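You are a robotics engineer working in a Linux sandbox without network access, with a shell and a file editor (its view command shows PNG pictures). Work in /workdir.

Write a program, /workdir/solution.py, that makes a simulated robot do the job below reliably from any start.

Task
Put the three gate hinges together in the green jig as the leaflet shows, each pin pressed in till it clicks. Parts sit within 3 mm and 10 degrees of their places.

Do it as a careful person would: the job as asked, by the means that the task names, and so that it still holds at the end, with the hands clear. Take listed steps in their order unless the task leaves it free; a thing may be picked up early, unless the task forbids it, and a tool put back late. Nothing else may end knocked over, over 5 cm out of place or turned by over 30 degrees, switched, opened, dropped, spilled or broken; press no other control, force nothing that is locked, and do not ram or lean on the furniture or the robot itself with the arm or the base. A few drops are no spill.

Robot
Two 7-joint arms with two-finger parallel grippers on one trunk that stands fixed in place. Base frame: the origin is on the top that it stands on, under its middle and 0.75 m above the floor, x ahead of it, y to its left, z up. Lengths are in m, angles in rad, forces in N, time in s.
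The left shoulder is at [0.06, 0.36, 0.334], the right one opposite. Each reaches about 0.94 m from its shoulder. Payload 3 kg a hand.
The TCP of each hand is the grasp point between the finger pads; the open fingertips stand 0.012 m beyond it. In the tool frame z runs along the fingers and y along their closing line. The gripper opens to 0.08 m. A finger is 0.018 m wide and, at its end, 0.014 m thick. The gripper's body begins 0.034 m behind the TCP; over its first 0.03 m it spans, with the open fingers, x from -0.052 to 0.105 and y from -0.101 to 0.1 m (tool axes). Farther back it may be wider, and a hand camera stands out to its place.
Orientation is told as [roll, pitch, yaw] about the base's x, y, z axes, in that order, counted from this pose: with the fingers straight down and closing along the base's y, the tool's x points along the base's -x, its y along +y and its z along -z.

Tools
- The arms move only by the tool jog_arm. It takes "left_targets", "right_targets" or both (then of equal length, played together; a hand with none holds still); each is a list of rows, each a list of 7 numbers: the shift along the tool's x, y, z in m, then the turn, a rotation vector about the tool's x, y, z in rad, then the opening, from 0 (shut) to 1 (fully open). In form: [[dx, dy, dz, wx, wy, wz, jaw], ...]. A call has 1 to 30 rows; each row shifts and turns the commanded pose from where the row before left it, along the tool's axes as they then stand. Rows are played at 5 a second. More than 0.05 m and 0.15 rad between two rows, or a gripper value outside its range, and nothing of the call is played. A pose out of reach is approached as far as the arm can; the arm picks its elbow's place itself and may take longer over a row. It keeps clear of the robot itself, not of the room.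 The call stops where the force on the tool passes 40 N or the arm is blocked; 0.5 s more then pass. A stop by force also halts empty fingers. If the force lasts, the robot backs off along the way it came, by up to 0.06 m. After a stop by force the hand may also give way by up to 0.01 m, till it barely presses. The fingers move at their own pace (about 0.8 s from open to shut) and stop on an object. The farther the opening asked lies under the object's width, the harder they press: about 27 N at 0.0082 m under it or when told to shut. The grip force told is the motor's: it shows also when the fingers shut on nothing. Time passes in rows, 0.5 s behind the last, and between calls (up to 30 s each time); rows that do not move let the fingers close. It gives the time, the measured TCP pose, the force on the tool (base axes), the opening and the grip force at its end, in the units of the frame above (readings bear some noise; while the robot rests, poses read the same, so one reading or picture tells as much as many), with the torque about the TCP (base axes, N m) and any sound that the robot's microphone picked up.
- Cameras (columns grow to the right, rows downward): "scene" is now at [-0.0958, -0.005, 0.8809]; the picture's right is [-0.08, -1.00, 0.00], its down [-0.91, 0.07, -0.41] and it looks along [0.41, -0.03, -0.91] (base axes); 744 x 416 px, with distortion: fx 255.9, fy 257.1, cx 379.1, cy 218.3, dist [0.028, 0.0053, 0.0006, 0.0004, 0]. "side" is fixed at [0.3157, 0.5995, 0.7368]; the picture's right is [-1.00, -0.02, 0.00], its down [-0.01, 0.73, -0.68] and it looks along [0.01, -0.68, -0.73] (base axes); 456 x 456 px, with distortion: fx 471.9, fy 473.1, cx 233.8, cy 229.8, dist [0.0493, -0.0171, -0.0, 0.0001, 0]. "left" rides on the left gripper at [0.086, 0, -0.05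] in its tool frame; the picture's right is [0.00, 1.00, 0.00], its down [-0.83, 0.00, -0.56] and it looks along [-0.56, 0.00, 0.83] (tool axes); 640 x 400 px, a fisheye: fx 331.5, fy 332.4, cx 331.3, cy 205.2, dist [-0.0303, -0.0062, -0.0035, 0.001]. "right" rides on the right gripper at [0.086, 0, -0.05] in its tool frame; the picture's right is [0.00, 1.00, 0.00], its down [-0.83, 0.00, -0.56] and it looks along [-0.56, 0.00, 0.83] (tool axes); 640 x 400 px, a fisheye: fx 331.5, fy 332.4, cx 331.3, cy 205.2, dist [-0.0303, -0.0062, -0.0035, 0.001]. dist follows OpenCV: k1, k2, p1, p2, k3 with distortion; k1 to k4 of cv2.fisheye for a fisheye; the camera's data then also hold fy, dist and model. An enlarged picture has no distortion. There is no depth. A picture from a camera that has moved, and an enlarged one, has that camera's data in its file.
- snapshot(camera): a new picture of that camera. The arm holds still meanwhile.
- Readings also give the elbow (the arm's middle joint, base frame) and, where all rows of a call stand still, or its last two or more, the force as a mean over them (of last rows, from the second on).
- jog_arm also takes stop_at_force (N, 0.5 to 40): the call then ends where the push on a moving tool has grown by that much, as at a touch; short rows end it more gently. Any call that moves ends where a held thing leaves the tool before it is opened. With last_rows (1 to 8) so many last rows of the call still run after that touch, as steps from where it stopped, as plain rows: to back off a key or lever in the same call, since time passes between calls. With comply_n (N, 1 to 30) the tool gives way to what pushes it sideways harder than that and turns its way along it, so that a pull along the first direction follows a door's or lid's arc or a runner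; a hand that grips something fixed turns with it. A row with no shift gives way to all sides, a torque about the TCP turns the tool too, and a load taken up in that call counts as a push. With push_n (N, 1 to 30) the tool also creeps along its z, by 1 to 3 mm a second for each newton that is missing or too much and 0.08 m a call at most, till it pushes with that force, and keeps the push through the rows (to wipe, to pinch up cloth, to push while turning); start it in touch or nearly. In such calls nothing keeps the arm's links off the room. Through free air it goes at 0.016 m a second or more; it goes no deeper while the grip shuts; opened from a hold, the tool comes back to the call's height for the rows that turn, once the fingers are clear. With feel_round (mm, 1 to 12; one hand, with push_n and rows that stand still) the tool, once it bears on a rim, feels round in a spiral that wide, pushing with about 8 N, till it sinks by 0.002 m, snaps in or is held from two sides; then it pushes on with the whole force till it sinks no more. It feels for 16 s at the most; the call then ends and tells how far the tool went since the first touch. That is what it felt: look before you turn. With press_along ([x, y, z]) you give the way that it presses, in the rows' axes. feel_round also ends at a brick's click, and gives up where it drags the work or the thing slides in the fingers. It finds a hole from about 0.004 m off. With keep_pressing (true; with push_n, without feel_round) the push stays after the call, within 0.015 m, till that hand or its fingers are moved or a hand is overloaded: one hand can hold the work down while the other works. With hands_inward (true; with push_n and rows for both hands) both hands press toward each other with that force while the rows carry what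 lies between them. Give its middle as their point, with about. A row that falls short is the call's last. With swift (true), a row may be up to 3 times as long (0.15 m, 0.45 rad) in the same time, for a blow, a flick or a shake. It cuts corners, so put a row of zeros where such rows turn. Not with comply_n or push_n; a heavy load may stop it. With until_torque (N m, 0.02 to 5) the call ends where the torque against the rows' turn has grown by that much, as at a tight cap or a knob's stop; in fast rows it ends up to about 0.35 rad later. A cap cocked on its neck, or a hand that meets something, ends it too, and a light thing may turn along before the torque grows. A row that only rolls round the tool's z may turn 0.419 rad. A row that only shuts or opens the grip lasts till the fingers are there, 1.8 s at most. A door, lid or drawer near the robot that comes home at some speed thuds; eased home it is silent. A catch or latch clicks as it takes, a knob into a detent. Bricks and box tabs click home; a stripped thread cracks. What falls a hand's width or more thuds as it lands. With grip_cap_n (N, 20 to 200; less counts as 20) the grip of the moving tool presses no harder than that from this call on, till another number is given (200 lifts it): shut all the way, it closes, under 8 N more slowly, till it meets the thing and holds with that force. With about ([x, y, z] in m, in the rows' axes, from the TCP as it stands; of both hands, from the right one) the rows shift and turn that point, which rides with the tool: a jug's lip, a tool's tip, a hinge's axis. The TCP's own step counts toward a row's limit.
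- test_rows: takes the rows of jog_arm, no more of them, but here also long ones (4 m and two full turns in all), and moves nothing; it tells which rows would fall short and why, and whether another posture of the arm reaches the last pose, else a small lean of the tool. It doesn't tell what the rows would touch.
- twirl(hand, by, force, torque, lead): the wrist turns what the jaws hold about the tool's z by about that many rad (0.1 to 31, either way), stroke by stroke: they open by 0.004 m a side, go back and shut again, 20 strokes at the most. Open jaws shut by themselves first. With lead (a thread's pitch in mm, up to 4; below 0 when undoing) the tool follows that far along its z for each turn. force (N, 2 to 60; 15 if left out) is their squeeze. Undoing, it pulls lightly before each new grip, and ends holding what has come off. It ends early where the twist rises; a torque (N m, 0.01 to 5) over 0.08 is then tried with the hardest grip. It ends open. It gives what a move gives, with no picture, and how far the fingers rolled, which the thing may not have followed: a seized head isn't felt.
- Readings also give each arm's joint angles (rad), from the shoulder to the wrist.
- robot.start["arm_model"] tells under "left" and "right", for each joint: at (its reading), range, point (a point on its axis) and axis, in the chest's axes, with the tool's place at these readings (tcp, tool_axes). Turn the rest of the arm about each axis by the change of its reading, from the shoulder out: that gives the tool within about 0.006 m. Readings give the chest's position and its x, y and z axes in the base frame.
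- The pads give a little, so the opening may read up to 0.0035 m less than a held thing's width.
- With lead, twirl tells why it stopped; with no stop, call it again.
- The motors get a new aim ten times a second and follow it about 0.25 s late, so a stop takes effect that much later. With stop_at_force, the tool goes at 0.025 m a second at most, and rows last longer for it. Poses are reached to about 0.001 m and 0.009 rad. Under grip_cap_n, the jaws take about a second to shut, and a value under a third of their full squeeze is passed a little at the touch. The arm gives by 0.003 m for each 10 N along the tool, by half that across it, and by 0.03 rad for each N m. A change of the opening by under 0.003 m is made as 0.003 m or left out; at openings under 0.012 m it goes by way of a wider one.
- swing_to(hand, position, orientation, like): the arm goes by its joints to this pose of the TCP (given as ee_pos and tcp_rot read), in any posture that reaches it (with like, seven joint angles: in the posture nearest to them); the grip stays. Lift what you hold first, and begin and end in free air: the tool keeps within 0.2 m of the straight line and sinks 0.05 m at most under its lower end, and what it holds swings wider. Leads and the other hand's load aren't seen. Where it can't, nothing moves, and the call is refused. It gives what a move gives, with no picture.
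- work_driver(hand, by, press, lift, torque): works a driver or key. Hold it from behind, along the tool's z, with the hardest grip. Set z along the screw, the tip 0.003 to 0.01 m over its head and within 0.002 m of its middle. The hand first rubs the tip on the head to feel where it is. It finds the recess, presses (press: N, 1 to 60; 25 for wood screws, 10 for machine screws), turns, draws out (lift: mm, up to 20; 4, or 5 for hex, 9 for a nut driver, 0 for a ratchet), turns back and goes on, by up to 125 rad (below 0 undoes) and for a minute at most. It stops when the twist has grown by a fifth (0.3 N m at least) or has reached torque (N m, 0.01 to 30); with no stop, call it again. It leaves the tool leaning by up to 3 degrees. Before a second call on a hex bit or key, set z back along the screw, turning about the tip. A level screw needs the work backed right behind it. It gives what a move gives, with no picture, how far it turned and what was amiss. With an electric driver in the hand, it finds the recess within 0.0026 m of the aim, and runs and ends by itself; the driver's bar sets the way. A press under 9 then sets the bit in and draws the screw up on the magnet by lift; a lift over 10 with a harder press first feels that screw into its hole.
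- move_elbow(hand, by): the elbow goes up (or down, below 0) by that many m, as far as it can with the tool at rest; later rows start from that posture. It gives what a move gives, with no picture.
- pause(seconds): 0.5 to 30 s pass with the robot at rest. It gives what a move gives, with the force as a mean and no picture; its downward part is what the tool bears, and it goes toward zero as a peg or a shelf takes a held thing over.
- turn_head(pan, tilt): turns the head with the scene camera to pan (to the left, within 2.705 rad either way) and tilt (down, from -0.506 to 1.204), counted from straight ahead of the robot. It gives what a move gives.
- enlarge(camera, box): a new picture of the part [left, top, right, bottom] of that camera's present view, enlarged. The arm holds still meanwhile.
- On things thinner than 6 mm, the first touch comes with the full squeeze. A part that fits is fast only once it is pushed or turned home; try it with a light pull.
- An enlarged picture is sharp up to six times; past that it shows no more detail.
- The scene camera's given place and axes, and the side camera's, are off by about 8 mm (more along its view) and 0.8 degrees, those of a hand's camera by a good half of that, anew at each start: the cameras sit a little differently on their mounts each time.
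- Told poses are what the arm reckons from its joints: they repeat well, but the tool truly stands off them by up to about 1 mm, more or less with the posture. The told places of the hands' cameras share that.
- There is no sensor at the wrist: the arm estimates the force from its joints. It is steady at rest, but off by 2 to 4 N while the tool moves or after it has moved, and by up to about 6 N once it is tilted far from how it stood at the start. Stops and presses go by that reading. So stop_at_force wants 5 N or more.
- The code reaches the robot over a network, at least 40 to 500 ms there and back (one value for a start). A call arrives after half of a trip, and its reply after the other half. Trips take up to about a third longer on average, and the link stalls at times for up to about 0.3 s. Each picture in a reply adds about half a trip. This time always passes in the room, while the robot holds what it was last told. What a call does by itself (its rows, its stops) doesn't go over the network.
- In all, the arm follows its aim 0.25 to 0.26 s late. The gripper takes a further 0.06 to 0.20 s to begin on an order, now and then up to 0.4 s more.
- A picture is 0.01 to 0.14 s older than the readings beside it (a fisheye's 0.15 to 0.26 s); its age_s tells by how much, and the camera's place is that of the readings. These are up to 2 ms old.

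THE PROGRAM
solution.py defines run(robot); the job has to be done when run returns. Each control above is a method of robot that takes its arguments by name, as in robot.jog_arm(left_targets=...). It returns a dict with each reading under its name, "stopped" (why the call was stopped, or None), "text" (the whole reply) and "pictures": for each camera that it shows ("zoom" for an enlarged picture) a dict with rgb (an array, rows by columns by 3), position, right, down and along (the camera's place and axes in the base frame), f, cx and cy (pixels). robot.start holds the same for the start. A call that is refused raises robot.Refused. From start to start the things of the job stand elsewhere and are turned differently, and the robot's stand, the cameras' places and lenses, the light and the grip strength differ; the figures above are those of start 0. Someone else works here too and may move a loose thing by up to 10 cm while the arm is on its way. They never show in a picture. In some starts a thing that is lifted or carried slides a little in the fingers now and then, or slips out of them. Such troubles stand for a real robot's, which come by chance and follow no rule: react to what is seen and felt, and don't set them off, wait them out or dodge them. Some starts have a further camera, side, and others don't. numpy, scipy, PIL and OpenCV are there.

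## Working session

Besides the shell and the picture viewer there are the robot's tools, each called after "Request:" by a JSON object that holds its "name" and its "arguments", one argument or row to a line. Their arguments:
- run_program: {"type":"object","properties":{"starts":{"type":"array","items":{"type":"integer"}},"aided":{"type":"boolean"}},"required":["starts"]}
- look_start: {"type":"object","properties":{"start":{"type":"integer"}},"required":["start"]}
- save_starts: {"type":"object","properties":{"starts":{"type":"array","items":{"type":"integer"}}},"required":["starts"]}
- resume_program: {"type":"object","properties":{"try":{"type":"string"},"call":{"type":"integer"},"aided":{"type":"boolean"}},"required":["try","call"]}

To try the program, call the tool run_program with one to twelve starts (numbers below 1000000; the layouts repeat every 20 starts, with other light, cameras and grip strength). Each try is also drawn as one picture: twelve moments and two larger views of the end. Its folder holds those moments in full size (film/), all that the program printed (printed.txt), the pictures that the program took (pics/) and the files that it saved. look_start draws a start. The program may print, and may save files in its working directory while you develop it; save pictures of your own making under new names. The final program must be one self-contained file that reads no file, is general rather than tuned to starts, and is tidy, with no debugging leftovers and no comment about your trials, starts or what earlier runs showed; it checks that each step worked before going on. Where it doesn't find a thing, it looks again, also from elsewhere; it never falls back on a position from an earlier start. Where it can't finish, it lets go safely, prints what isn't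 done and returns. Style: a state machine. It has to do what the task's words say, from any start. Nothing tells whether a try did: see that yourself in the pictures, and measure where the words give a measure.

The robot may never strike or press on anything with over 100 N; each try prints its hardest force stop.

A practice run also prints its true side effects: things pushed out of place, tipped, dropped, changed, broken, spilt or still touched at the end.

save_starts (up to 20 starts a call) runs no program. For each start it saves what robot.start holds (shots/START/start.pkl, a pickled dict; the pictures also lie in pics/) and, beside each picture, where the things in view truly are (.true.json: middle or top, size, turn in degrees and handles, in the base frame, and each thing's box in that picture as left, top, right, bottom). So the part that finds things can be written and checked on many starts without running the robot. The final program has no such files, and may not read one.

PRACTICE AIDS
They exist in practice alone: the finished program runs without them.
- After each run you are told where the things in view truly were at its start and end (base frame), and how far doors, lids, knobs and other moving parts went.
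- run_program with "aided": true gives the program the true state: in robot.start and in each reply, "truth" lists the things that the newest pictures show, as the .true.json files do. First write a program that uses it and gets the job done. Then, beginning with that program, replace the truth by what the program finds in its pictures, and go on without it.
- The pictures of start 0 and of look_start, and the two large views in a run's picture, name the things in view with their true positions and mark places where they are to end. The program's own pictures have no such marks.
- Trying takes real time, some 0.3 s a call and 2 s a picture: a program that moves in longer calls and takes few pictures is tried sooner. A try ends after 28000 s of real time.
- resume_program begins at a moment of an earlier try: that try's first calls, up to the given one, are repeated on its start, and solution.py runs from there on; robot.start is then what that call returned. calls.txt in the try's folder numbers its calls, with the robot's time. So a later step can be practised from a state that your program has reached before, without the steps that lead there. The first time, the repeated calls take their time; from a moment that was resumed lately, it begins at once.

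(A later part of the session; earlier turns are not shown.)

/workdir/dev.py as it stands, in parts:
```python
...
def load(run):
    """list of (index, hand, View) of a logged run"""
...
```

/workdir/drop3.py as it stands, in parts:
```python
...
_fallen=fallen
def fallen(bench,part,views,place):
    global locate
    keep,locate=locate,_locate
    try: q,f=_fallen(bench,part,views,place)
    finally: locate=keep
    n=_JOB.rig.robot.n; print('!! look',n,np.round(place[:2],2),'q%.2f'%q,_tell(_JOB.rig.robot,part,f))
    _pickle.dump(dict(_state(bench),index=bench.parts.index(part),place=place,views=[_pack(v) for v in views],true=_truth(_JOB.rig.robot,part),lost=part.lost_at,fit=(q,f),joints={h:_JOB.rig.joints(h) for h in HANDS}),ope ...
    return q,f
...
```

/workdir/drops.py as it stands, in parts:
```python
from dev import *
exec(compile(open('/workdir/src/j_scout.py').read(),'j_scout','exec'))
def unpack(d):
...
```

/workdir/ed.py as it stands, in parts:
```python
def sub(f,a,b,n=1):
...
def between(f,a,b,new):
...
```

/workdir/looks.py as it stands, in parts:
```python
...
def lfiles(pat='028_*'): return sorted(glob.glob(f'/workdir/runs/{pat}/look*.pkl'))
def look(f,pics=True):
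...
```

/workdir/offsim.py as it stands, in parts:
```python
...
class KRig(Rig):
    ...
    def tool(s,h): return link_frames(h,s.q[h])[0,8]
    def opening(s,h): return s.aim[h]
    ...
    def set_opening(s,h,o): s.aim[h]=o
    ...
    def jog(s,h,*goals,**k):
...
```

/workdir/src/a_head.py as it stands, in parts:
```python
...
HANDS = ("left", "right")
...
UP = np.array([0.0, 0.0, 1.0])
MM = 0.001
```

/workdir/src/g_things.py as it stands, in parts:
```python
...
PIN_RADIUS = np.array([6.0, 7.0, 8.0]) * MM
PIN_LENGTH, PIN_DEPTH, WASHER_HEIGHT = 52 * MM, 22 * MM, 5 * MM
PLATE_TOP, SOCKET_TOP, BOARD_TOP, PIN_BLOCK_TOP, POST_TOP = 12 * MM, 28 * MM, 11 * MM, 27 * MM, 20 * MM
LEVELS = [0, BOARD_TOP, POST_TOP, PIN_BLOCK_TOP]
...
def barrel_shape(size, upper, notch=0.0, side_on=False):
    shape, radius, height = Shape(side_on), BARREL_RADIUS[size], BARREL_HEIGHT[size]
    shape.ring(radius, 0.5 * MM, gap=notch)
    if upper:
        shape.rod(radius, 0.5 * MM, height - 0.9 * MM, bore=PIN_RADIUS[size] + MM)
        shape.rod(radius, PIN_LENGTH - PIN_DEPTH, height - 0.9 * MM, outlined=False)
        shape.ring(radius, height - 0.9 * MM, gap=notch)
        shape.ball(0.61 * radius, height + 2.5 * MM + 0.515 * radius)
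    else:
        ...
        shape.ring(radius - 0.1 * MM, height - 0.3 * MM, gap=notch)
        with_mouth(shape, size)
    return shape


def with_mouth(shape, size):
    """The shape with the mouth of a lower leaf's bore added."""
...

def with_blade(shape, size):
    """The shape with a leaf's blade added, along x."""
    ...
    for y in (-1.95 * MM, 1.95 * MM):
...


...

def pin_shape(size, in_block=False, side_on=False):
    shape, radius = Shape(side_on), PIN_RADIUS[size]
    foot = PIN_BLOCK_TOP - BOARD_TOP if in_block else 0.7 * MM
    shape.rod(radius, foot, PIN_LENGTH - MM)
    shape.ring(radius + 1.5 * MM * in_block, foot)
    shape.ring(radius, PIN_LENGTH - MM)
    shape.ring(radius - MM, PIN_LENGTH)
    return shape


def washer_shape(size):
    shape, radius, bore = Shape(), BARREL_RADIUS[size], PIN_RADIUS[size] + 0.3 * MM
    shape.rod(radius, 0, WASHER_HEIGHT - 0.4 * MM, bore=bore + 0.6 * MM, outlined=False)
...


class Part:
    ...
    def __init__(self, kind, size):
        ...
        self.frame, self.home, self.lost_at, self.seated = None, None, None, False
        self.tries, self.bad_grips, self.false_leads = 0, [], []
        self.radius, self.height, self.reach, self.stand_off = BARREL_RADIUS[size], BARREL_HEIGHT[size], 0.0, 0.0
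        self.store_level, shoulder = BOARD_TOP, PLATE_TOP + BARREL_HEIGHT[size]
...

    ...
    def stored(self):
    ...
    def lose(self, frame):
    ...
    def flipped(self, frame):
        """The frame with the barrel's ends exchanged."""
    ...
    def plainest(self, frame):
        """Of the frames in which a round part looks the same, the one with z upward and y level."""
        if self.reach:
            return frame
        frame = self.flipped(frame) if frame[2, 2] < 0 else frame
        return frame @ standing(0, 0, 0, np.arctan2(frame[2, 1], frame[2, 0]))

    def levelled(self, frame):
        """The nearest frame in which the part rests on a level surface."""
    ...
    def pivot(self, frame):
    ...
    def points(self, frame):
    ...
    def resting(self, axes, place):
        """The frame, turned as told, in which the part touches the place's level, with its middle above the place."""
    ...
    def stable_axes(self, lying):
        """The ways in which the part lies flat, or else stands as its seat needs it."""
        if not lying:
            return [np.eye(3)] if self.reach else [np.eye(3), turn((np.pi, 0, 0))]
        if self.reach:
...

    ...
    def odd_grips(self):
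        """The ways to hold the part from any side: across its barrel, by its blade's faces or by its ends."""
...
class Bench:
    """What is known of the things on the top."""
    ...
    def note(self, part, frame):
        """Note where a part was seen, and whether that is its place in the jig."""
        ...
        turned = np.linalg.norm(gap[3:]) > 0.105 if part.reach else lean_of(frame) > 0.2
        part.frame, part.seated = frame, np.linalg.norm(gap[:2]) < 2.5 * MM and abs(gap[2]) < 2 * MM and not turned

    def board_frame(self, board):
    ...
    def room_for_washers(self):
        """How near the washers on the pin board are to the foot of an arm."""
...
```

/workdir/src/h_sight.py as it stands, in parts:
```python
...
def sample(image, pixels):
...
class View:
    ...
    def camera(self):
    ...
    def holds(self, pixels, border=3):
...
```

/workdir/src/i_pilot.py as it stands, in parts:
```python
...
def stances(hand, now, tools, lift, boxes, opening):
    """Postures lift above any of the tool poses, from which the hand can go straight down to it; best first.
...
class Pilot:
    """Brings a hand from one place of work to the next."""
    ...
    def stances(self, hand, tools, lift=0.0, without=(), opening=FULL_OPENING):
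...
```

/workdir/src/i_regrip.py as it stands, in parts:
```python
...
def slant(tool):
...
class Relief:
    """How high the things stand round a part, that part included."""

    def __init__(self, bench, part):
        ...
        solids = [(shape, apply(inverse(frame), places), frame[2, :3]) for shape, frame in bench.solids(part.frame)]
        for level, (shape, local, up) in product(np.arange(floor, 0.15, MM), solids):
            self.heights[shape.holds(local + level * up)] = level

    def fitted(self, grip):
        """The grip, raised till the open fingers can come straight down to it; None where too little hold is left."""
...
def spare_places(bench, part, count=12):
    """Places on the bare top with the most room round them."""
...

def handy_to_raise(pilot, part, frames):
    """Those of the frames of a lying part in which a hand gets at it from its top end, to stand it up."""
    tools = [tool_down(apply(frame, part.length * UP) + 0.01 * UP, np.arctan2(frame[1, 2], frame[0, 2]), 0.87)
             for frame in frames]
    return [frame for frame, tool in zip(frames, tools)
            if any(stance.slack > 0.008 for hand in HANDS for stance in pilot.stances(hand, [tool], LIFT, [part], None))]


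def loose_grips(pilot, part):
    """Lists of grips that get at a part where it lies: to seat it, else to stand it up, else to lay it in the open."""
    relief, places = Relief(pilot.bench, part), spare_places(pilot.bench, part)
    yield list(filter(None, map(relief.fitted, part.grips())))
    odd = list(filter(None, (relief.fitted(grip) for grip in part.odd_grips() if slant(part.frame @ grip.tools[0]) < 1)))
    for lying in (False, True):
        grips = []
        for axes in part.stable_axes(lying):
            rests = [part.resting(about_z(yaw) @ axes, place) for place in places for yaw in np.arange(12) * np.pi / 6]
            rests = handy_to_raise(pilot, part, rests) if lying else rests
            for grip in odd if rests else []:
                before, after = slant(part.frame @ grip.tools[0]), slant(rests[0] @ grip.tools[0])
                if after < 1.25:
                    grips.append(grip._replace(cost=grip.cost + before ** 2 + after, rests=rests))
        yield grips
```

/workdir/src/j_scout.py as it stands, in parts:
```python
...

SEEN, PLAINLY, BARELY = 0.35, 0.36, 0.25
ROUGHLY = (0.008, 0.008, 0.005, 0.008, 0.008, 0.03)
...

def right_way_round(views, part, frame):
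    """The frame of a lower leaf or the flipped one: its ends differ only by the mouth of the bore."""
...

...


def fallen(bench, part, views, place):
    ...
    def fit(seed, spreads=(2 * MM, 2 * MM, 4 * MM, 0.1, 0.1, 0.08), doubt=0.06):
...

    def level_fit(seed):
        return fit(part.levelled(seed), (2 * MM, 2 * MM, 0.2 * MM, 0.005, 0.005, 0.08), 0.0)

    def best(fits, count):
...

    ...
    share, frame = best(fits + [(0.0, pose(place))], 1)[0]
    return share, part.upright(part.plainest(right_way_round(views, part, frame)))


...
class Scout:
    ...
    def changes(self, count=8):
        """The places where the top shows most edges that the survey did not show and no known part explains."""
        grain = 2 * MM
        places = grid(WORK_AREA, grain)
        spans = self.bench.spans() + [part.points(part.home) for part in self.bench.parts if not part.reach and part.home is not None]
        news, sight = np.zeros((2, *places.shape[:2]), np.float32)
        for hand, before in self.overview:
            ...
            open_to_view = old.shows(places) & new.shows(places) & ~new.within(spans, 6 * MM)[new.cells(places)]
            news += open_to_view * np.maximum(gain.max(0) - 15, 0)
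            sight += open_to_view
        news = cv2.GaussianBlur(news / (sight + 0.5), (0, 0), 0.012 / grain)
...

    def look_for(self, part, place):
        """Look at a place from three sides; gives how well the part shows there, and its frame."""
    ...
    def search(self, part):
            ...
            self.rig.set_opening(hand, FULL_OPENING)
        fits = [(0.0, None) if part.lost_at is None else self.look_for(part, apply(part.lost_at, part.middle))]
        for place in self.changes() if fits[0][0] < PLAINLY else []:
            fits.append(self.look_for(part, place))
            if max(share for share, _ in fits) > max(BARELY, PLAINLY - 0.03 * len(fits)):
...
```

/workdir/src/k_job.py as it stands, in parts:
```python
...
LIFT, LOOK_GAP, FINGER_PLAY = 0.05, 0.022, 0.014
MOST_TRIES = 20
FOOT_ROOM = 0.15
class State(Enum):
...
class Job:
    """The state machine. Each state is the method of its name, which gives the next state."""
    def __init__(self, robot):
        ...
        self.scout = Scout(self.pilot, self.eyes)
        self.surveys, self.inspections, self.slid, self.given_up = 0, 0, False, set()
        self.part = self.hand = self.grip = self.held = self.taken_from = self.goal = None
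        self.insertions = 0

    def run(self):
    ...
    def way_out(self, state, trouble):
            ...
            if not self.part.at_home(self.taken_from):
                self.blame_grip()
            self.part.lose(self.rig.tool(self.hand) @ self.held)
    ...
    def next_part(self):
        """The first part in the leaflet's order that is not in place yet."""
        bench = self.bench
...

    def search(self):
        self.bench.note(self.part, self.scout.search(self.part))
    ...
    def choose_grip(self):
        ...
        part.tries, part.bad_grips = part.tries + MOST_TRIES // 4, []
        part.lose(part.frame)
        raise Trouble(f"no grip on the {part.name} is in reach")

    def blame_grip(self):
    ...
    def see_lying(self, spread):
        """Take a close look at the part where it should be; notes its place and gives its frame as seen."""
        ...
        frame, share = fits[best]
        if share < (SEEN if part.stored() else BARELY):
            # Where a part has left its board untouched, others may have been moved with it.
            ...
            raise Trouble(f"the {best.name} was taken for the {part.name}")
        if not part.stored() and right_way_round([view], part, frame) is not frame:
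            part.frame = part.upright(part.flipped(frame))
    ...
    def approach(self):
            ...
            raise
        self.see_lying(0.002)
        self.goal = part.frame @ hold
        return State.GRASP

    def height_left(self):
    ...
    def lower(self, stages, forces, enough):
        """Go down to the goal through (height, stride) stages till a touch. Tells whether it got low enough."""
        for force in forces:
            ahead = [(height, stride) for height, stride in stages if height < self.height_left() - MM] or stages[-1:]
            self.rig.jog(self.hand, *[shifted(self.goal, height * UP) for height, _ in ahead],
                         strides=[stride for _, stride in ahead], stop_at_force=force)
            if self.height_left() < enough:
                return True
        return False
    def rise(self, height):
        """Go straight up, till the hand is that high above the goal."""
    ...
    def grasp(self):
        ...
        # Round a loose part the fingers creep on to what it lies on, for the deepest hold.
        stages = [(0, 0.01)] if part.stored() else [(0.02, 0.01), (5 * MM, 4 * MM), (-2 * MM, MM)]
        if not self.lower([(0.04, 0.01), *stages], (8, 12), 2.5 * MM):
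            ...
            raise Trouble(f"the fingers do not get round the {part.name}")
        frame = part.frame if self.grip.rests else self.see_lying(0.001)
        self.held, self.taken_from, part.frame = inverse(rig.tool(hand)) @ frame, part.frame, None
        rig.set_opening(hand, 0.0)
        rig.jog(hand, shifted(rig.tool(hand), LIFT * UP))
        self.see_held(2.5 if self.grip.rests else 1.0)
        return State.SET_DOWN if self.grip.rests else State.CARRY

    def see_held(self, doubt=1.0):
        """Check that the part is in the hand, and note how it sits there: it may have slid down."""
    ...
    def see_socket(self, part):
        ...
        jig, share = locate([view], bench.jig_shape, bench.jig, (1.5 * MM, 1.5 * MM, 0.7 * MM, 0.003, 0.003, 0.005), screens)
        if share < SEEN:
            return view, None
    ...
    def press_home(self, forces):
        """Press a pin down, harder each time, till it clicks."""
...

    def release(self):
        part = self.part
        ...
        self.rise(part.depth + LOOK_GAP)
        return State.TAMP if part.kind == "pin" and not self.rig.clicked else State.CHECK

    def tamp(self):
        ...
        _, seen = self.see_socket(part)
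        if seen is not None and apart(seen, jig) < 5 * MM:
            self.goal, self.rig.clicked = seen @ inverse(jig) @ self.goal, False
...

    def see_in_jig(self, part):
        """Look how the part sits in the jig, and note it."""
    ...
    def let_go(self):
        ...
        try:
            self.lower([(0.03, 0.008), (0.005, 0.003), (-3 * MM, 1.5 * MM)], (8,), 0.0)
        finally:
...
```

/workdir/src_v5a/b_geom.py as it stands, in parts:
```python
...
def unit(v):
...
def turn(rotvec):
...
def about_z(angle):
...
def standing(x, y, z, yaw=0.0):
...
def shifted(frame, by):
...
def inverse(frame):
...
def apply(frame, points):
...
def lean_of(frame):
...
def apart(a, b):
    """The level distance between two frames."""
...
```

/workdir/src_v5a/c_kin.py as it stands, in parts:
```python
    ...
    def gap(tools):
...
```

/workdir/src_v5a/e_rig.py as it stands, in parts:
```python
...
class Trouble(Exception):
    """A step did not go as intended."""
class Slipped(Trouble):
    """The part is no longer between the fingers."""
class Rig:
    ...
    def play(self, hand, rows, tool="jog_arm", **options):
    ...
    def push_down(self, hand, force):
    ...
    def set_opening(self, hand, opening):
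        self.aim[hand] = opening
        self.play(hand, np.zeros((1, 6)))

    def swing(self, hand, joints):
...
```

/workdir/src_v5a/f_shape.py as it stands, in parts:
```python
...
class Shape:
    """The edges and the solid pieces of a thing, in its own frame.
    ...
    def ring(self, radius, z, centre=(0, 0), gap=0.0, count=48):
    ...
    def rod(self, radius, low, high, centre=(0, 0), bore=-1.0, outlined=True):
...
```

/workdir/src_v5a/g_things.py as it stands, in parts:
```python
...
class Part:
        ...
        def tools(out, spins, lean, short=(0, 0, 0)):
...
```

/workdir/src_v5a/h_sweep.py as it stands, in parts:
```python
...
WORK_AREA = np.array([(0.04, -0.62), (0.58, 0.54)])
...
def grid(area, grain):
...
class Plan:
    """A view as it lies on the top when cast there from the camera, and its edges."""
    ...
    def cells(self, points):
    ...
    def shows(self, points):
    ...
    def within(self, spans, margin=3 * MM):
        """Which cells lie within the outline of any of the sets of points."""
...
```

```bash
cd /workdir; cp -r src src_v5b; cat ed.py; cat > e5.py <<'E'
from ed import *
G,I,J,K,R='src/g_things.py','src/i_regrip.py','src/j_scout.py','src/k_job.py','src/e_rig.py'
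def rep(f,a,b):
    s=open(f).read(); assert s.count(a)==1,(f,a[:50],s.count(a)); open(f,'w').write(s.replace(a,b))
def span(f,a,z,b):
    s=open(f).read(); i=s.index(a); j=s.index(z,i) if z else len(s); open(f,'w').write(s[:i]+b+s[j:])
span(G,'def pin_shape','def washer_shape','''def pin_shape(size, in_block=False, side_on=False):
    shape, radius = Shape(side_on), PIN_RADIUS[size]
    foot = PIN_BLOCK_TOP - BOARD_TOP if in_block else MM
    shape.rod(radius, foot, PIN_LENGTH - MM)
    shape.ring(radius + 1.5 * MM * in_block, foot)
    shape.ring(radius, PIN_LENGTH - MM)
    if not side_on:
        shape.ring(radius - MM, PIN_LENGTH)
    return shape


''')
span(G,'''        with_mouth(shape, size)
''','def with_blade','''        shape.ring(PIN_RADIUS[size] + MM, height, count=36)
        shape.ring(PIN_RADIUS[size] + 0.2 * MM, height - 0.8 * MM, count=24)
    return shape


''')
rep(G,'''        self.tries, self.bad_grips, self.false_leads = 0, [], []
''','''        self.needs_pressing, self.tries, self.bad_grips, self.false_leads = kind == "pin", 0, [], []
''')
rep(G,'''        """Of the frames in which a round part looks the same, the one with z upward and y level."""
        if self.reach:
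            return frame
        frame = self.flipped(frame) if frame[2, 2] < 0 else frame
''','''        """Of the frames that are the same to a round part, the one with y level and, for a washer, z upward."""
        if self.reach:
            return frame
        frame = self.flipped(frame) if self.kind == "washer" and frame[2, 2] < 0 else frame
''')
rep(G,'''return [np.eye(3)] if self.reach else [np.eye(3), turn((np.pi, 0, 0))]''','''return [np.eye(3), turn((np.pi, 0, 0))] if self.kind == "washer" else [np.eye(3)]''')
rep(G,'''        part.frame, part.seated = frame, np.linalg.norm(gap[:2]) < 2.5 * MM and abs(gap[2]) < 2 * MM and not turned
''','''        in_place = np.linalg.norm(gap[:2]) < 2.5 * MM and abs(gap[2]) < 2 * MM and not turned
        part.frame, part.seated = frame, in_place and not part.needs_pressing
''')
rep(R,'''        self.aim[hand] = opening
        self.play(hand, np.zeros((1, 6)))
''','''        """Open or shut the fingers. A stop by force halts them, so they are told again after one."""
        self.aim[hand] = opening
        for _ in range(3):
            if not self.play(hand, np.zeros((1, 6)))["stopped"]:
                return
''')
# ---- regrip
span(I,'''    """How high the things stand''','''        for level, (shape''','''    """How high the things stand round a part that lies at a frame, that part included."""

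    def __init__(self, bench, part, frame):
        places = grid(apply(frame, part.middle)[:2] + np.array([[-0.09], [0.09]]), MM)
        self.frame, self.corner, self.points = frame, places[0, 0, :2], part.points(frame)
        floor = self.points[:, 2].min()
        self.heights = np.full(places.shape[:2], floor - 0.5 * MM)
        solids = [(shape, apply(inverse(place), places), place[2, :3])
                  for shape, place in [(part.shape, frame), *bench.solids(frame, [part])]]
''')
span(I,'def handy_to_raise',None,'''def handy_to_raise(pilot, part, frames):
    """Those of the frames of a lying part in which a hand gets at it from its top end, to stand it up."""
    relief = Relief(pilot.bench, part, frames[0])
    grips = [relief.fitted(grip) for grip in part.odd_grips() if 0.8 < slant(grip.tools[0]) < 0.9 and grip.tools[0][2, 0] > 0]
    grip = min(filter(None, grips), key=lambda each: each.cost + slant(frames[0] @ each.tools[0]) ** 2, default=None)

    def handy(frame):
        return any(stance.slack > 0.008 for hand in HANDS
                   for stance in pilot.stances(hand, [frame @ grip.tools[0]], LIFT, [part], None))

    return [frame for frame in frames if grip and apart(frame, part.frame) > 0.02 and handy(frame)]


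def rolled_up(part, grip):
    """The turn of a round part about its axis that brings the grip to the side of its x."""
    x, y, _ = -grip.tools[0][:3, 2]
    return standing(0, 0, 0, 0.0 if part.reach else -np.arctan2(y, x))


def loose_grips(pilot, part):
    """Lists of grips that get at a part where it lies: to seat it, else to stand it up, else to lay it in the open."""
    relief, places = Relief(pilot.bench, part, part.frame), spare_places(pilot.bench, part)
    yield list(filter(None, map(relief.fitted, part.grips())))
    odd = list(filter(None, (relief.fitted(grip) for grip in part.odd_grips() if slant(part.frame @ grip.tools[0]) < 1)))
    for lying in (False, True) if places else ():
        grips = []
        for axes in part.stable_axes(lying):
            rests = [part.resting(about_z(yaw) @ axes, place) for place in places for yaw in np.arange(12) * np.pi / 6]
            rests = handy_to_raise(pilot, part, rests) if lying else rests
            for grip in odd if rests else []:
                frames = list(rests @ rolled_up(part, grip))
                before, after = slant(part.frame @ grip.tools[0]), slant(frames[0] @ grip.tools[0])
                if after < 1.25:
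                    grips.append(grip._replace(cost=grip.cost + before ** 2 + after, rests=frames))
        yield grips
''')
# ---- scout
span(J,'def right_way_round','def fallen','''def mouth_shows(view, part, frame):
    """1 if the view shows the mouth of a bore in the part's top end, -1 if that end is plain, 0 if it is not in sight."""
    toward = unit(apply(inverse(frame), view.camera[:3, 3]) - part.length * UP)
    spokes = about_z(np.add.outer((0, np.pi), np.linspace(-0.4, 0.4, 5)).ravel()) @ unit(np.cross(toward, UP))
    radii = PIN_RADIUS[part.size] + np.linspace(-1.5, 2, 15) * MM
    pixels = view.pixels(apply(inverse(view.camera) @ frame, part.length * UP + spokes[:, None] * radii[:, None]))
    if toward[2] < 0.13 or not view.holds(pixels).all():
        return 0
    shades = np.sqrt(sample(cv2.GaussianBlur(view.image, (0, 0), 1), pixels) + 10)
    return np.sign(np.median(np.ptp(shades, axis=1)) - 0.7)


def right_way_round(views, part, frame, before):
    """The frame of a pin or lower leaf, or the flipped one: by the mouth of the bore, else by how it was before."""
    def evidence(way):
        seen = sum(mouth_shows(view, part, way) for view in views if part.reach)
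        return 10 * seen + (0 if before is None else way[:3, 2] @ before[:3, 2] - 10 * apart(way, before))

    return max(frame, part.flipped(frame), key=evidence) if part.kind in ("pin", "lower leaf") else frame


''')
rep(J,'''        return fit(part.levelled(seed), (2 * MM, 2 * MM, 0.2 * MM, 0.005, 0.005, 0.08), 0.0)
''','''        seed = part.levelled(seed)
        aloft = part.points(seed)[:, 2].min() > max(LEVELS) + MM
        return fit(seed, (2 * MM, 2 * MM, 0.2 * MM, 0.005, 0.005, 0.08), 0.06 * aloft)
''')
rep(J,'right_way_round(views, part, frame)))','right_way_round(views, part, frame, part.lost_at)))')
span(J,'''        fits = [(0.0, None) if part.lost_at''','''            fits.append(self.look_for''','''        share, frame = (0.0, None) if part.lost_at is None else self.look_for(part, apply(part.lost_at, part.middle))
        if share > PLAINLY or share > BARELY and np.linalg.norm(part.pivot(frame) - part.pivot(part.lost_at)) < 6 * MM:
            return frame
        fits = [(share, frame)]
        for place in self.changes():
''')
# ---- job
span(K,'''        """The first part in the leaflet's order''','    def search(self)','''        """Any part that is lost, else the first in the leaflet's order that is not in place yet."""
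        bench = self.bench
        if not bench.surveyed:
            return State.FIND_PARTS
        given_up = {part.size for part in bench.parts if part.tries >= MOST_TRIES and not part.seated}
        parts = [part for part in bench.parts if not part.seated and part.size not in given_up]
        if not parts:
            return State.INSPECT if self.inspections < 3 else State.PARK
        part = max((part for part in parts if part.frame is None), key=lambda each: each.reach, default=parts[0])
        self.part, self.insertions, part.tries = part, 0, part.tries + 1
        if part.frame is None:
            return State.SEARCH
        if not part.reach and apart(part.frame, bench.jig @ part.seat) < 4 * MM and lean_of(part.frame) < 0.3:
            return State.TAMP
        cramped = part.kind == "washer" and not self.slid and bench.room_for_washers() < FOOT_ROOM
        return State.SLIDE_BOARD if cramped else State.APPROACH

''')
rep(K,'self.surveys, self.inspections, self.slid, self.given_up = 0, 0, False, set()','self.surveys, self.inspections, self.insertions, self.slid = 0, 0, 0, False')
rep(K,'''self.taken_from = self.goal = None
        self.insertions = 0
''','''self.taken_from = self.goal = None
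''')
rep(K,'''        part.lose(part.frame)
        raise Trouble(f"no grip''','''        if part.tries < MOST_TRIES:
            part.lose(part.frame)
        raise Trouble(f"no grip''')
rep(K,'right_way_round([view], part, frame) is not frame','right_way_round([view], part, frame, frame) is not frame')
rep(K,'''        self.see_lying(0.002)
        self.goal = part.frame @ hold
        return State.GRASP
''','''        planned = part.frame @ hold
        self.see_lying(0.002)
        self.goal = part.frame @ hold
        # The fingers have been fitted closely between a loose part and its neighbours.
        return State.GRASP if part.stored() or apart(planned, self.goal) < 2 * MM else State.NEXT_PART
''')
span(K,'''        stages = [(0, 0.01)] if part.stored()''','''            self.blame_grip()''','''        stages = [(0, 0.01)] if part.stored() else [(0.03, 0.01), (5 * MM, 2 * MM), (-2 * MM, MM)]
        if not self.lower([(0.04, 0.01), *stages], (8, 12), 2.5 * MM):
''')
rep(K,'''        frame = part.frame if self.grip.rests else self.see_lying(0.001)
''','''        if not part.stored() and rig.reading["stopped"]:
            self.rise(self.height_left() + 0.5 * MM)
        frame = part.frame if self.grip.rests else self.see_lying(0.001)
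''')
rep(K,'''        rig.set_opening(hand, 0.0)
        rig.jog(hand, shifted(rig.tool(hand), LIFT * UP))
''','''        rig.set_opening(hand, 0.0)
        if rig.opening(hand) > self.grip.width + 5 * MM:
            raise Slipped(f"something wider than the {part.name} is between the fingers")
        part.needs_pressing = part.kind == "pin"
        rig.jog(hand, shifted(rig.tool(hand), LIFT * UP))
''')
span(K,'''        for force in forces:
            if self.part.kind == "pin"''','    def release','''        for force in forces:
            if self.part.needs_pressing and not self.rig.clicked:
                self.rig.push_down(self.hand, force)
        self.part.needs_pressing &= not self.rig.clicked

''')
rep(K,'return State.TAMP if part.kind == "pin" and not self.rig.clicked else State.CHECK','return State.TAMP if part.needs_pressing else State.CHECK')
span(K,'''        if seen is not None and apart(seen, jig) < 5 * MM:''','    def see_in_jig','''        if seen is None or apart(seen, jig) > 5 * MM:
            return State.CHECK
        self.goal, self.rig.clicked = seen @ inverse(jig) @ self.goal, False
        self.lower([(part.depth + 0.004, 0.006), (0, 0.003)], (10, 14), part.stand_off + 2.5 * MM)
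        self.press_home((22, 30))
        went_in = self.height_left() < 1.5 * MM
        self.rise(part.depth + LOOK_GAP)
        self.rig.set_opening(self.hand, 0.04)
        if part.needs_pressing and went_in:
            print(f"The {part.name} went in without a click.")
            # The ends of a pin look alike, but only one of them clicks in: one that has fallen is turned over.
            if part.lost_at is not None:
                bench.note(part, part.flipped(bench.jig @ part.seat))
                return State.NEXT_PART
            part.needs_pressing = False
        return State.CHECK

''')
rep(K,'''(-3 * MM, 1.5 * MM)], (8,), 0.0)''','''(-3 * MM, 1.5 * MM)], (8, 11, 14), 2.5 * MM)''')
E
PYTHONPATH=. python3 e5.py && ./dev.sh drop3.py; grep -n 'given_up\|with_mouth\|right_way_round' harness*.py drop3.py offsim.py src/*
```

```text
def sub(f,a,b,n=1):
    f='/workdir/src/'+f if '/' not in f and f[1]=='_' else f
    s=open(f).read(); assert s.count(a)>=1,(f,a); assert n==0 or s.count(a)==1,('many',f,a); open(f,'w').write(s.replace(a,b))
def between(f,a,b,new):
    f='/workdir/src/'+f if '/' not in f and f[1]=='_' else f
    s=open(f).read(); i=s.index(a); j=s.index(b,i) if b else len(s); open(f,'w').write(s[:i]+new+s[j:])
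src/j_scout.py:39:def right_way_round(views, part, frame, before):
src/j_scout.py:77:    return share, part.upright(part.plainest(right_way_round(views, part, frame, part.lost_at)))
src/k_job.py:95:        given_up = {part.size for part in bench.parts if part.tries >= MOST_TRIES and not part.seated}
src/k_job.py:96:        parts = [part for part in bench.parts if not part.seated and part.size not in given_up]
src/k_job.py:201:        if not part.stored() and right_way_round([view], part, frame, frame) is not frame:
```

```bash
cd /workdir; cat > t85.py <<'E'
import sys
from looks import *
k=int(sys.argv[1]); kinds=sys.argv[2].split(','); pat=sys.argv[3] if len(sys.argv)>3 else '028_*'
fs=[f for f in lfiles(pat) if look(f,False)['part'].kind[0] in kinds]
for f in fs[k::2]:
    d=look(f); p=d['part']; near=np.linalg.norm(d['place'][:2]-d['true']['centre'][:2])<.06
    if not near and (d['fit'][0]>.195 or hash(f)%2): continue
    q,fr=fallen(d['bench'],p,d['views'],d['place'])
    print(d['name'],'NEAR' if near else '    ','q%.2f->%.2f e%.1f->%.1f'%(d['fit'][0],q,d['err']*1e3,1e3*np.linalg.norm(apply(fr,p.middle)-d['true']['centre'])),'t%d/%d'%(np.degrees(lean_of(fr)),d['true']['tilt']),flush=True)
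E
export OMP_NUM_THREADS=1; (python3 t85.py 0 p > o1.txt 2>&1 & python3 t85.py 1 p > o2.txt 2>&1; wait); sort o1.txt o2.txt
```

```text
28.12:1114      q0.09->0.08 e363.1->365.1 t0/90
28.12:646 NEAR q0.39->0.37 e1.6->1.6 t67/68
28.12:682 NEAR q0.23->0.26 e0.9->0.9 t90/90
28.12:713 NEAR q0.21->0.21 e43.5->0.9 t90/90
28.12:725      q0.08->0.08 e363.6->365.4 t90/90
28.12:751      q0.05->0.06 e574.6->599.4 t90/90
28.12:816      q0.09->0.10 e295.8->295.8 t90/90
28.12:843 NEAR q0.18->0.21 e1.0->0.8 t89/90
28.12:874 NEAR q0.21->0.23 e43.2->1.1 t89/90
28.12:886      q0.07->0.08 e358.8->362.9 t90/90
28.12:898      q0.06->0.07 e343.5->303.2 t0/90
28.12:924      q0.11->0.09 e315.3->299.1 t90/90
28.1:318      q0.08->0.10 e507.4->509.8 t0/0
28.1:347 NEAR q0.53->0.58 e0.5->0.5 t0/0
28.1:402      q0.18->0.12 e126.7->116.8 t0/90
28.1:430 NEAR q0.38->0.34 e0.8->0.8 t90/90
28.1:460 NEAR q0.32->0.27 e0.5->0.5 t90/90
28.1:484 NEAR q0.27->0.26 e0.8->0.6 t90/90
28.1:520 NEAR q0.53->0.49 e0.8->0.7 t179/180
28.2:1015      q0.14->0.15 e624.8->581.9 t89/90
28.2:1041      q0.19->0.19 e578.0->572.2 t179/90
28.2:1072 NEAR q0.48->0.46 e1.0->1.2 t0/0
28.2:652      q0.14->0.15 e33.2->31.4 t0/90
28.2:706 NEAR q0.24->0.25 e1.1->1.2 t90/90
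28.2:734      q0.13->0.13 e315.6->314.4 t0/90
28.2:858 NEAR q0.26->0.23 e1.7->1.8 t89/90
28.2:920 NEAR q0.23->0.24 e2.0->1.5 t89/90
28.2:976 NEAR q0.24->0.21 e1.3->1.2 t89/90
28.5:357      q0.13->0.15 e334.6->323.8 t0/0
28.5:369 NEAR q0.33->0.34 e1.5->1.4 t0/0
28.5:395 NEAR q0.51->0.53 e0.9->0.7 t0/0
```

```bash
cd /workdir; sed -n 1,75p src/h_sweep.py; cat > t86.py <<'E'
from looks import *
def news_of(b,part,olds,nws,w):
    grain=2*MM; places=grid(WORK_AREA,grain)
    spans=b.spans()+[p.points(p.home) for p in b.parts if not p.reach and p.home is not None]
    gone=[p.points(p.home) for p in b.parts if p.reach and p.home is not None and not p.stored()]
    out=[]
    P=[(Plan(a,grain),Plan(c,grain)) for a,c in zip(olds,nws)]
    for wt in w:
        news,sight=np.zeros((2,*places.shape[:2]),np.float32)
        for old,new in P:
            gain=new.percent[(...,*new.cells(places))]-maximum_filter(old.percent,(1,3,3))[(...,*old.cells(places))]
            o=old.shows(places)&new.shows(places)&~new.within(spans,6*MM)[new.cells(places)]
            g=np.where(new.within(gone,2*MM)[new.cells(places)],wt,1.)
            news+=o*g*np.maximum(gain.max(0)-15,0); sight+=o
        news=cv2.GaussianBlur(news/(sight+.5),(0,0),.012/grain); peaks=news==maximum_filter(news,int(.06/grain))
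        out.append(places[peaks][np.argsort(-news[peaks])[:12]])
    return out
seen=set()
for f in sorted(glob.glob('runs/028_*/chg*.pkl')):
    d=pickle.load(open(f,'rb')); b=Bench(); b.jig,b.leaflet=d['jig'],d['leaflet']
    for p,(fr,h,s) in zip(b.parts,d['parts']): p.frame,p.home,p.seated=fr,h,s
    key=(f[:18],d['index'],tuple(np.round(d['true']['centre'],2)))
    if key in seen or len(d['new'])!=4: continue
    seen.add(key); p=b.parts[d['index']]
    R=news_of(b,p,[unpack(v) for v in d['old']],[unpack(v) for v in d['new']],(1,.5,.25,0))
    print(f[14:-4],p.name,d['true']['centre'],[next((i for i,x in enumerate(r) if np.abs(x[:2]-d['true']['centre'][:2]).max()<.045),'-') for r in R])
E
OMP_NUM_THREADS=1 python3 t86.py
```

```text
# ---------------------------------------------------------------- searching the top

WORK_AREA = np.array([(0.04, -0.62), (0.58, 0.54)])


def around(place, reach):
    return np.clip([place[:2] - reach, place[:2] + reach], *WORK_AREA)


def grid(area, grain):
    x, y = (np.arange(low, high + grain, grain) for low, high in area.T)
    return np.stack(np.broadcast_arrays(x[:, None], y, 0.0), -1)


class Plan:
    """A view as it lies on the top when cast there from the camera, and its edges."""

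    def __init__(self, view, grain, margin=0.12):
        self.view, self.eye, self.grain = view, view.camera[:3, 3], grain
        area = WORK_AREA + ((-margin,), (margin,))
        coarse = grid(area, 0.01)
        shown = coarse[self.project(coarse)[1], :2]
        area = np.array([shown.min(0) - 0.01, shown.max(0) + 0.01] if len(shown) else [area[0], area[0] + 0.03])
        self.corner, coarse = area[0], grid(area, 4 * grain)
        pixels, self.shown = self.project(grid(area, grain))
        eye, rays = view.mount[:3, 3], apply(inverse(view.tool), coarse.reshape(-1, 3)) - view.mount[:3, 3]
        hidden = gripper_shape(view.opening).hides(eye + 0.17 * unit(rays), eye, 0.003).reshape(coarse.shape[:2])
        self.shown &= ~np.kron(hidden, np.ones((4, 4), bool))[:self.shown.shape[0], :self.shown.shape[1]]
        image = sample(cv2.GaussianBlur(view.image, (0, 0), 0.3 * max(1.0, grain * view.focal[0] / self.eye[2])), pixels)
        self.image, self.percent = image.astype(np.uint8), np.rint(100 * edge_maps(image) * self.shown).astype(np.int8)

    def project(self, places):
        points = apply(inverse(self.view.camera), places)
        pixels = self.view.pixels(points)
        return pixels, self.view.holds(pixels) & (unit(points)[..., 2] > 0.55)

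    def cast(self, points):
        """Rows and columns of the plan on which points fall."""
        stretch = self.eye[2] / np.maximum(self.eye[2] - points[..., 2:], 0.02)
        return (self.eye[:2] + stretch * (points - self.eye)[..., :2] - self.corner) / self.grain

    def cells(self, points):
        cells = np.clip(self.cast(points) + 0.5, 0, np.array(self.shown.shape) - 1).astype(int)
        return cells[..., 0], cells[..., 1]

    def shows(self, points):
        return self.shown[self.cells(points)]

    def covers(self, area):
        places = grid(area, 0.02)
        return self.shows(np.r_[places, places + 0.06 * UP]).any()

    def within(self, spans, margin=3 * MM):
        """Which cells lie within the outline of any of the sets of points."""
        covered = np.zeros(self.shown.shape, np.uint8)
        for points in spans:
            cv2.fillConvexPoly(covered, cv2.convexHull(np.rint(self.cast(points)[:, ::-1]).astype(np.int32)), 1)
        return cv2.dilate(covered, None, iterations=round(margin / self.grain)) > 0

    def layers(self, points, ways):
        """Which of the edge maps suits each edge point."""
        way = self.cast(points + 0.1 * MM * ways) - self.cast(points)
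        return np.round(np.arctan2(-way[..., 1], way[..., 0]) * DIRECTIONS / np.pi).astype(int) % DIRECTIONS

    def tally(self, shape, frame, dx, dy, most=100):
        """For the shape at each shift from frame: how well its edges are borne out, and what share is in sight."""
        eye = apply(inverse(frame), self.eye)
        points, ways = shape.outline(eye)
        seen = np.flatnonzero(~shape.hides(points, eye, -0.1 * MM))
        seen = seen[np.linspace(0, len(seen) - 1, min(most, len(seen))).astype(int)]
        places = apply(frame, points[seen])
        cells, layer = self.cast(places), self.layers(places, ways[seen] @ frame[:3, :3].T)
        rate = (self.cast(places + (1, 0, 0)) - cells)[:, :1]
1/chg0293 medium pin [0.305, -0.217, 0.037] [3, 1, 1, 1]
1/chg0418 large pin [0.359, -0.099, 0.008] [0, 0, 0, 0]
1/chg0476 large pin [0.5, -0.42, 0.008] [0, 0, 0, 0]
1/chg0647 large washer [0.293, -0.214, 0.014] [0, 0, 0, 0]
12/chg0144 small lower leaf [0.286, 0.12, 0.021] [0, 0, 0, 0]
12/chg0229 medium lower leaf [0.326, 0.103, 0.013] [0, 0, 0, 0]
12/chg0698 large pin [0.515, 0.365, 0.008] [0, 0, 0, 0]
12/chg1280 small upper leaf [0.356, 0.285, 0.039] [4, 3, 3, 3]
2/chg0168 medium lower leaf [0.173, 0.27, 0.013] [0, 0, 0, 0]
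2/chg0293 large lower leaf [0.404, 0.071, 0.009] [0, 0, 0, 0]
2/chg0668 small pin [0.208, -0.091, 0.006] [2, 2, 2, 2]
2/chg0936 small pin [0.462, -0.339, 0.006] [2, 2, 2, 2]
2/chg1147 small washer [0.239, -0.096, 0.003] [2, 2, 2, 2]
2/chg1258 small upper leaf [0.242, 0.116, 0.028] [2, 2, 2, 2]
5/chg0166 medium lower leaf [0.3, 0.111, 0.018] [0, 0, 0, 0]
5/chg0345 medium pin [0.301, -0.153, 0.026] [1, 0, 0, 0]
5/chg0560 small upper leaf [0.375, 0.315, 0.039] [4, 2, 2, 2]
5/chg0711 medium upper leaf [0.315, 0.101, 0.018] [0, 0, 0, 0]
5/chg0778 medium upper leaf [0.46, -0.279, 0.008] [1, 0, 0, 0]
5/chg0858 medium upper leaf [0.492, -0.484, 0.008] [0, 0, 0, 0]
5/chg0917 medium upper leaf [0.499, -0.339, 0.008] [0, 0, 0, 0]
```

```bash
cd /workdir; grep -h -B1 '^# lying' runs/028_*/printed.txt | grep see_lying | sed -E 's/.* q //' | sort | tr '\n' ' '; cat > e6.py <<'E'
from ed import *
sub('j_scout.py','SEEN, PLAINLY, BARELY = 0.35, 0.36, 0.25','SEEN, BARELY = 0.35, 0.2')
sub('j_scout.py','PLAINLY','SEEN',0)
between('j_scout.py','''        grain = 2 * MM
        places = grid(WORK_AREA, grain)''','''        news, sight =''','''        grain, parts = 2 * MM, [part for part in self.bench.parts if part.home is not None]
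        places = grid(WORK_AREA, grain)
        spans = self.bench.spans() + [part.points(part.home) for part in parts if not part.reach]
        uncovered = [part.points(part.home) for part in parts if part.reach]
''')
sub('j_scout.py','''            news += open_to_view * np.maximum(gain.max(0) - 15, 0)
''','''            news += open_to_view * np.maximum(gain.max(0) - 15, 0) / (1 + new.within(uncovered)[new.cells(places)])
''')
sub('k_job.py','if share < (SEEN if part.stored() else BARELY):','if share < SEEN:')
E
PYTHONPATH=. python3 e6.py; sed -i "s/^CHANCE=.*/CHANCE={'lower leaf':.35,'pin':.6,'washer':.2,'upper leaf':.35}/" drop3.py; ./dev.sh drop3.py; export OMP_NUM_THREADS=1; (python3 t78.py 0 > o1.txt 2>&1 & python3 t78.py 1 > o2.txt 2>&1; wait); sed -E 's/ at\[[^]]*\]//g; s/ (roll|slant|a)-?[0-9]+//g; s/ c[0-9.+]+//g; s/ cam.//g' o1.txt o2.txt | cut -c1-170
```

```text
0.05 0.26 0.27 0.27 0.29 0.31 0.32 0.34 0.34 0.37 0.38 0.40 0.41 0.42 0.42 0.44 0.44 0.45 0.46 0.47 0.55 0.57 0.59 0.60 0.60 0.61 0.63 0.63 0.64 0.65 0.65 0.66 0.66 0.67 0.67 0.68 0.68 0.69 0.69 0.71 0.71 0.71 0.71 0.71 0.72 0.72 0.72 0.73 0.73 0.73 0.73 0.73 0.73 0.75 0.75 0.75 0.76 0.77 0.77 0.77 0.78 0.78 0.79 0.80 0.81 0.82 0.83 0.84 0.84 0.85 0.86 0.87 0.89 1:05 large pin t67 1s sp8 | l w16 pick48
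1:09 small upper t90 4s sp6 | !no grip on the small
1:11 large upper t90 3s sp5 | !no grip on the large
2:06 small washer t52 1s sp12 | l w21 pick36
2:11 large upper t89 3s sp3 | !no grip on the large
5:03 small pin t90 9s sp12 | r w12 pick50 ->lean0 | [ 0.5  -0.34] | ok
5:08 large washer t5 1s sp12 | !no grip on the large
5:10 medium upper t105 3s sp7 | !no grip on the mediu
12:01 medium lower t90 8s sp5 | r w24 pick47 ->lean0 | [ 0.48 -0.41] | ok
12:09 small upper t82 4s sp6 | !no grip on the small
12:11 large upper t78 3s sp4 | !no grip on the large
1:04 medium pin t90 2s sp8 | !no grip on the mediu
1:07 medium washer t0 3s sp8 | l w24 pick30 ->lean0 | [0.48 0.34] | ok
1:10 medium upper t90 9s sp5 | l w24 pick31 ->lean0 | [ 0.48 -0.41] | ok
2:05 large pin t90 2s sp12 | !no grip on the large
5:00 small lower t91 3s sp8 | !no grip on the small
5:04 medium pin t73 13s sp12 | l w14 pick13 ->lean0 | [ 0.32 -0.1 ] | ok
5:11 large upper t90 4s sp7 | r w27 pick29 ->lean0 | [0.38 0.07] | ok
```

```bash
cd /workdir; cat src/d_space.py | sed -n 1,100p; cat > t87.py <<'E'
import sys,glob
only=sys.argv[1:]; sys.argv=sys.argv[:1]
exec(open('offsim.py').read())
F={**pickle.load(open('fits0.pkl','rb')),**pickle.load(open('fits1.pkl','rb'))}
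for n in only:
    f,q,fr,e=F[n]
    d=pickle.load(open(f,'rb')); job=Job.__new__(Job); B=job.bench=Bench(); B.jig,B.leaflet,B.surveyed=d['jig'],d['leaflet'],True
    for p,(a,hh,s) in zip(B.parts,d['parts']): p.frame,p.home,p.seated=a,hh,s
    rig=job.rig=KRig({h+'_joint angles':d['joints'][h] for h in HANDS}); job.pilot=Pilot(rig,B); job.held=None
    p=job.part=B.parts[d['index']]; p.frame=fr
    rel=Relief(B,p,fr); odd=list(filter(None,(rel.fitted(g) for g in p.odd_grips() if slant(fr@g.tools[0])<1)))
    print(n,p.name,np.round(apply(fr,p.middle),3),'z',np.round(fr[:3,2],1),'jig',np.round(B.jig[:2,3],2),'leaflet',np.round(B.leaflet[:2,3],2),'fitted',len(odd),'reach',sum(bool(job.pilot.stances(h,[fr@g.tools[0]],LIFT,[p],None)) for g in odd for h in HANDS))
E
OMP_NUM_THREADS=1 python3 t87.py 1:09 1:11 2:11 5:08 5:10 12:09 12:11 1:04 2:05 5:00
```

```text
# ---------------------------------------------------------------- free space

SELF_PAIRS = np.nonzero((BALL_LINK[:, None] <= 2) & (BALL_LINK[None] >= 5)
                        | (BALL_LINK[:, None] == 5) & (BALLS[:, None, 2] < -0.1) & (BALL_LINK[None] == 8))
MOVING = BALL_LINK >= 3
GAP_ROBOT, GAP_THINGS, GAP_JOINT = 0.023, 0.004, 0.04

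# Near a singular posture, or folded with its elbow far out, the robot takes ways of its own, blind to the room.
LEAST_AGILITY = 0.03
FOLDED_OUTWARD = np.array([2.8, 1.05, 0.42])

# The robot keeps a wide sleeve round each forearm free of the other arm and of the head's mast.
SLEEVE = np.array([(0, 0, z, 0.122) for z in (0, -0.06, -0.12, -0.19, -0.26)])
FOOT_DRUM, FOOT_RADIUS = (0.052, 0.36, 0.124), 0.094
MAST = np.linspace((0, 0, 0.1, -0.006), (-0.07, 0, 0.6, -0.006), 10)


def block(frame, low, high):
    """An obstacle: a box between two corners in the given frame."""
    low, high = np.array(low, float), np.array(high, float)
    return frame @ pose((low + high) / 2), (high - low) / 2


FIXTURES = [
    block(pose(), (-2, -2, -1), (2, 2, 0)),
    block(pose(), (-0.11, -0.024, 0), (0.074, 0.024, 0.097)),
    block(pose(), (-0.05, -0.05, 0), (0.05, 0.05, 0.05)),
    block(pose((0, 0, 0.09), turn((0, -0.14, 0))), (-0.025, -0.025, 0), (0.025, 0.025, 0.9)),
    block(pose((-0.1, 0, 0.9)), (-0.08, -0.1, -0.08), (0.08, 0.1, 0.1)),
]


def finger_balls(opening):
    """Balls that cover the fingers; none without an opening."""
    if opening is None:
        return np.zeros((0, 4))
    return np.array([(0, side * (opening / 2 + out), z, radius) for side in (-1, 1)
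                     for out, z, radius in ((.007, -.001, .009), (.009, -.012, .011), (.016, -.025, .013))])


def ball_places(frames, links, balls):
    frames = frames[:, links]
    return np.einsum("nkij,kj->nki", frames[..., :3, :3], balls[:, :3]) + frames[..., :3, 3]


def box_gaps(places, radii, boxes):
    """Least distance between balls and boxes, for each row of places."""
    least = np.full(len(places), np.inf)
    for frame, half in boxes:
        outside = np.abs((places - frame[:3, 3]) @ frame[:3, :3]) - half
        gaps = np.linalg.norm(np.maximum(outside, 0), axis=2) + np.minimum(outside.max(2), 0) - radii
        least = np.minimum(least, gaps.min(1))
    return least


def ball_gaps(places, radii, balls):
    """Least distance between moving balls and fixed ones, for each row of places."""
    squares = (places ** 2).sum(2)[..., None] + (balls[:, :3] ** 2).sum(1) - 2 * places @ balls[:, :3].T
    return ((np.sqrt(np.abs(squares)) - balls[:, 3]).min(2) - radii).min(1)


def foot_gaps(places, radii):
    """Least distance between balls and the drums that the robot keeps free round the feet of its arms."""
    out = np.hypot(places[..., 0] - FOOT_DRUM[0], np.abs(places[..., 1]) - FOOT_DRUM[1]) - FOOT_RADIUS
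    return (np.hypot(np.maximum(out, 0), np.maximum(places[..., 2] - FOOT_DRUM[2], 0)) - radii).min(1)


class Space:
    """Where one arm may go while the other stands still; without other_joints, as if that were away.

    extra are the balls that ride on the tool: its fingers and its load. A bolder arm goes nearer to things."""

    def __init__(self, hand, other_joints, boxes, extra, boldness=3.0):
        self.hand, self.boxes, self.extra, self.boldness = hand, FIXTURES + boxes, extra, boldness
        self.other = MAST
        if other_joints is not None:
            frames = link_frames(OTHER[hand], other_joints)
            links, balls = np.r_[BALL_LINK, [5] * len(SLEEVE), 8], np.r_[BALLS, SLEEVE, [(0, 0, 0, 0.06)]]
            self.other = np.r_[MAST, np.c_[ball_places(frames, links, balls)[0], balls[:, 3]]]

    def slack(self, joints):
        """How much more room than needed each posture leaves (below 0: too little)."""
        joints = np.atleast_2d(joints)
        frames = link_frames(self.hand, joints)
        places, radii = ball_places(frames, BALL_LINK, BALLS), BALLS[:, 3]
        a, b = SELF_PAIRS
        own = (np.linalg.norm(places[:, a] - places[:, b], axis=2) - radii[a] - radii[b]).min(1)
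        feet = foot_gaps(places[:, MOVING], radii[MOVING])
        places = np.concatenate([places[:, MOVING], ball_places(frames, [8] * len(self.extra), self.extra)], 1)
        radii = np.r_[radii[MOVING], self.extra[:, 3]]
        arms = ball_gaps(places, radii, self.other)
        sleeve = ball_gaps(ball_places(frames, [5] * len(SLEEVE), SLEEVE), SLEEVE[:, 3], self.other)
        things = box_gaps(places, radii, self.boxes)
        return np.min([np.min([own, feet, arms, sleeve], axis=0) - GAP_ROBOT, self.boldness * (things - GAP_THINGS),
                       0.25 * (joint_room(joints) - GAP_JOINT), agility(self.hand, frames) - LEAST_AGILITY,
                       0.25 * (FOLDED_OUTWARD - joints[:, 3:6] * (1, -1, 1)).max(1)], axis=0)

    def route(self, start, goal, tries=2400):
1:09 small upper leaf [0.401 0.096 0.007] z [ 1.  -0.2  0. ] jig [ 0.26 -0.03] leaflet [0.45 0.03] fitted 208 reach 48
1:11 large upper leaf [0.452 0.004 0.031] z [0.5 0.9 0. ] jig [ 0.26 -0.03] leaflet [0.45 0.03] fitted 0 reach 0
2:11 large upper leaf [0.435 0.12  0.008] z [-0.9  0.5  0. ] jig [ 0.32 -0.02] leaflet [ 0.49 -0.04] fitted 300 reach 53
5:08 large washer [ 0.223 -0.036  0.015] z [ 0.1 -0.1  1. ] jig [ 0.24 -0.01] leaflet [0.47 0.09] fitted 2 reach 0
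5:10 medium upper leaf [0.456 0.26  0.012] z [ 0.9 -0.2 -0.3] jig [ 0.24 -0.01] leaflet [0.47 0.09] fitted 292 reach 1
12:09 small upper leaf [0.296 0.134 0.015] z [0.5 0.9 0.1] jig [ 0.3  -0.02] leaflet [ 0.48 -0.04] fitted 218 reach 39
12:11 large upper leaf [0.396 0.08  0.019] z [-0.9 -0.3  0.2] jig [ 0.3  -0.02] leaflet [ 0.48 -0.04] fitted 198 reach 10
1:04 medium pin [ 0.361 -0.267  0.034] z [0.2 1.  0. ] jig [ 0.26 -0.03] leaflet [0.45 0.03] fitted 60 reach 44
2:05 large pin [ 0.338 -0.148  0.008] z [-0.2  1.   0. ] jig [ 0.32 -0.02] leaflet [ 0.49 -0.04] fitted 170 reach 50
5:00 small lower leaf [0.186 0.032 0.019] z [-0.8  0.6 -0. ] jig [ 0.24 -0.01] leaflet [0.47 0.09] fitted 26 reach 28
```

```bash
cd /workdir; cat >> t87.py <<'E'
    t0=time.time(); print([len(g) for g in loose_grips(job.pilot,p)],time.time()-t0)
    for ax in p.stable_axes(True):
        r=p.resting(ax,spare_places(B,p)[0]); rel=Relief(B,p,r); G=[g for g in p.odd_grips() if 0.8 < slant(g.tools[0]) < 0.9 and g.tools[0][2, 0] > 0]
        print(len(G),len(list(filter(None,map(rel.fitted,G)))),[np.round((slant(r@g.tools[0]),(r@g.tools[0])[2,0]),2).tolist() for g in filter(None,map(rel.fitted,G))][:4])
E
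OMP_NUM_THREADS=1 python3 t87.py 1:09 2:05
```

```text
1:09 small upper leaf [0.401 0.096 0.007] z [ 1.  -0.2  0. ] jig [ 0.26 -0.03] leaflet [0.45 0.03] fitted 208 reach 48
[0, 68, 0] 3.2759969234466553
168 6 [[0.74, -0.62], [0.74, -0.62], [0.74, -0.62], [0.74, -0.62]]
168 6 [[0.74, -0.62], [0.74, -0.62], [0.74, -0.62], [0.74, -0.62]]
2:05 large pin [ 0.338 -0.148  0.008] z [-0.2  1.   0. ] jig [ 0.32 -0.02] leaflet [ 0.49 -0.04] fitted 170 reach 50
[0, 60, 0] 2.0732293128967285
96 6 [[0.7, -0.64], [0.7, -0.64], [0.7, -0.64], [0.7, -0.64]]
```

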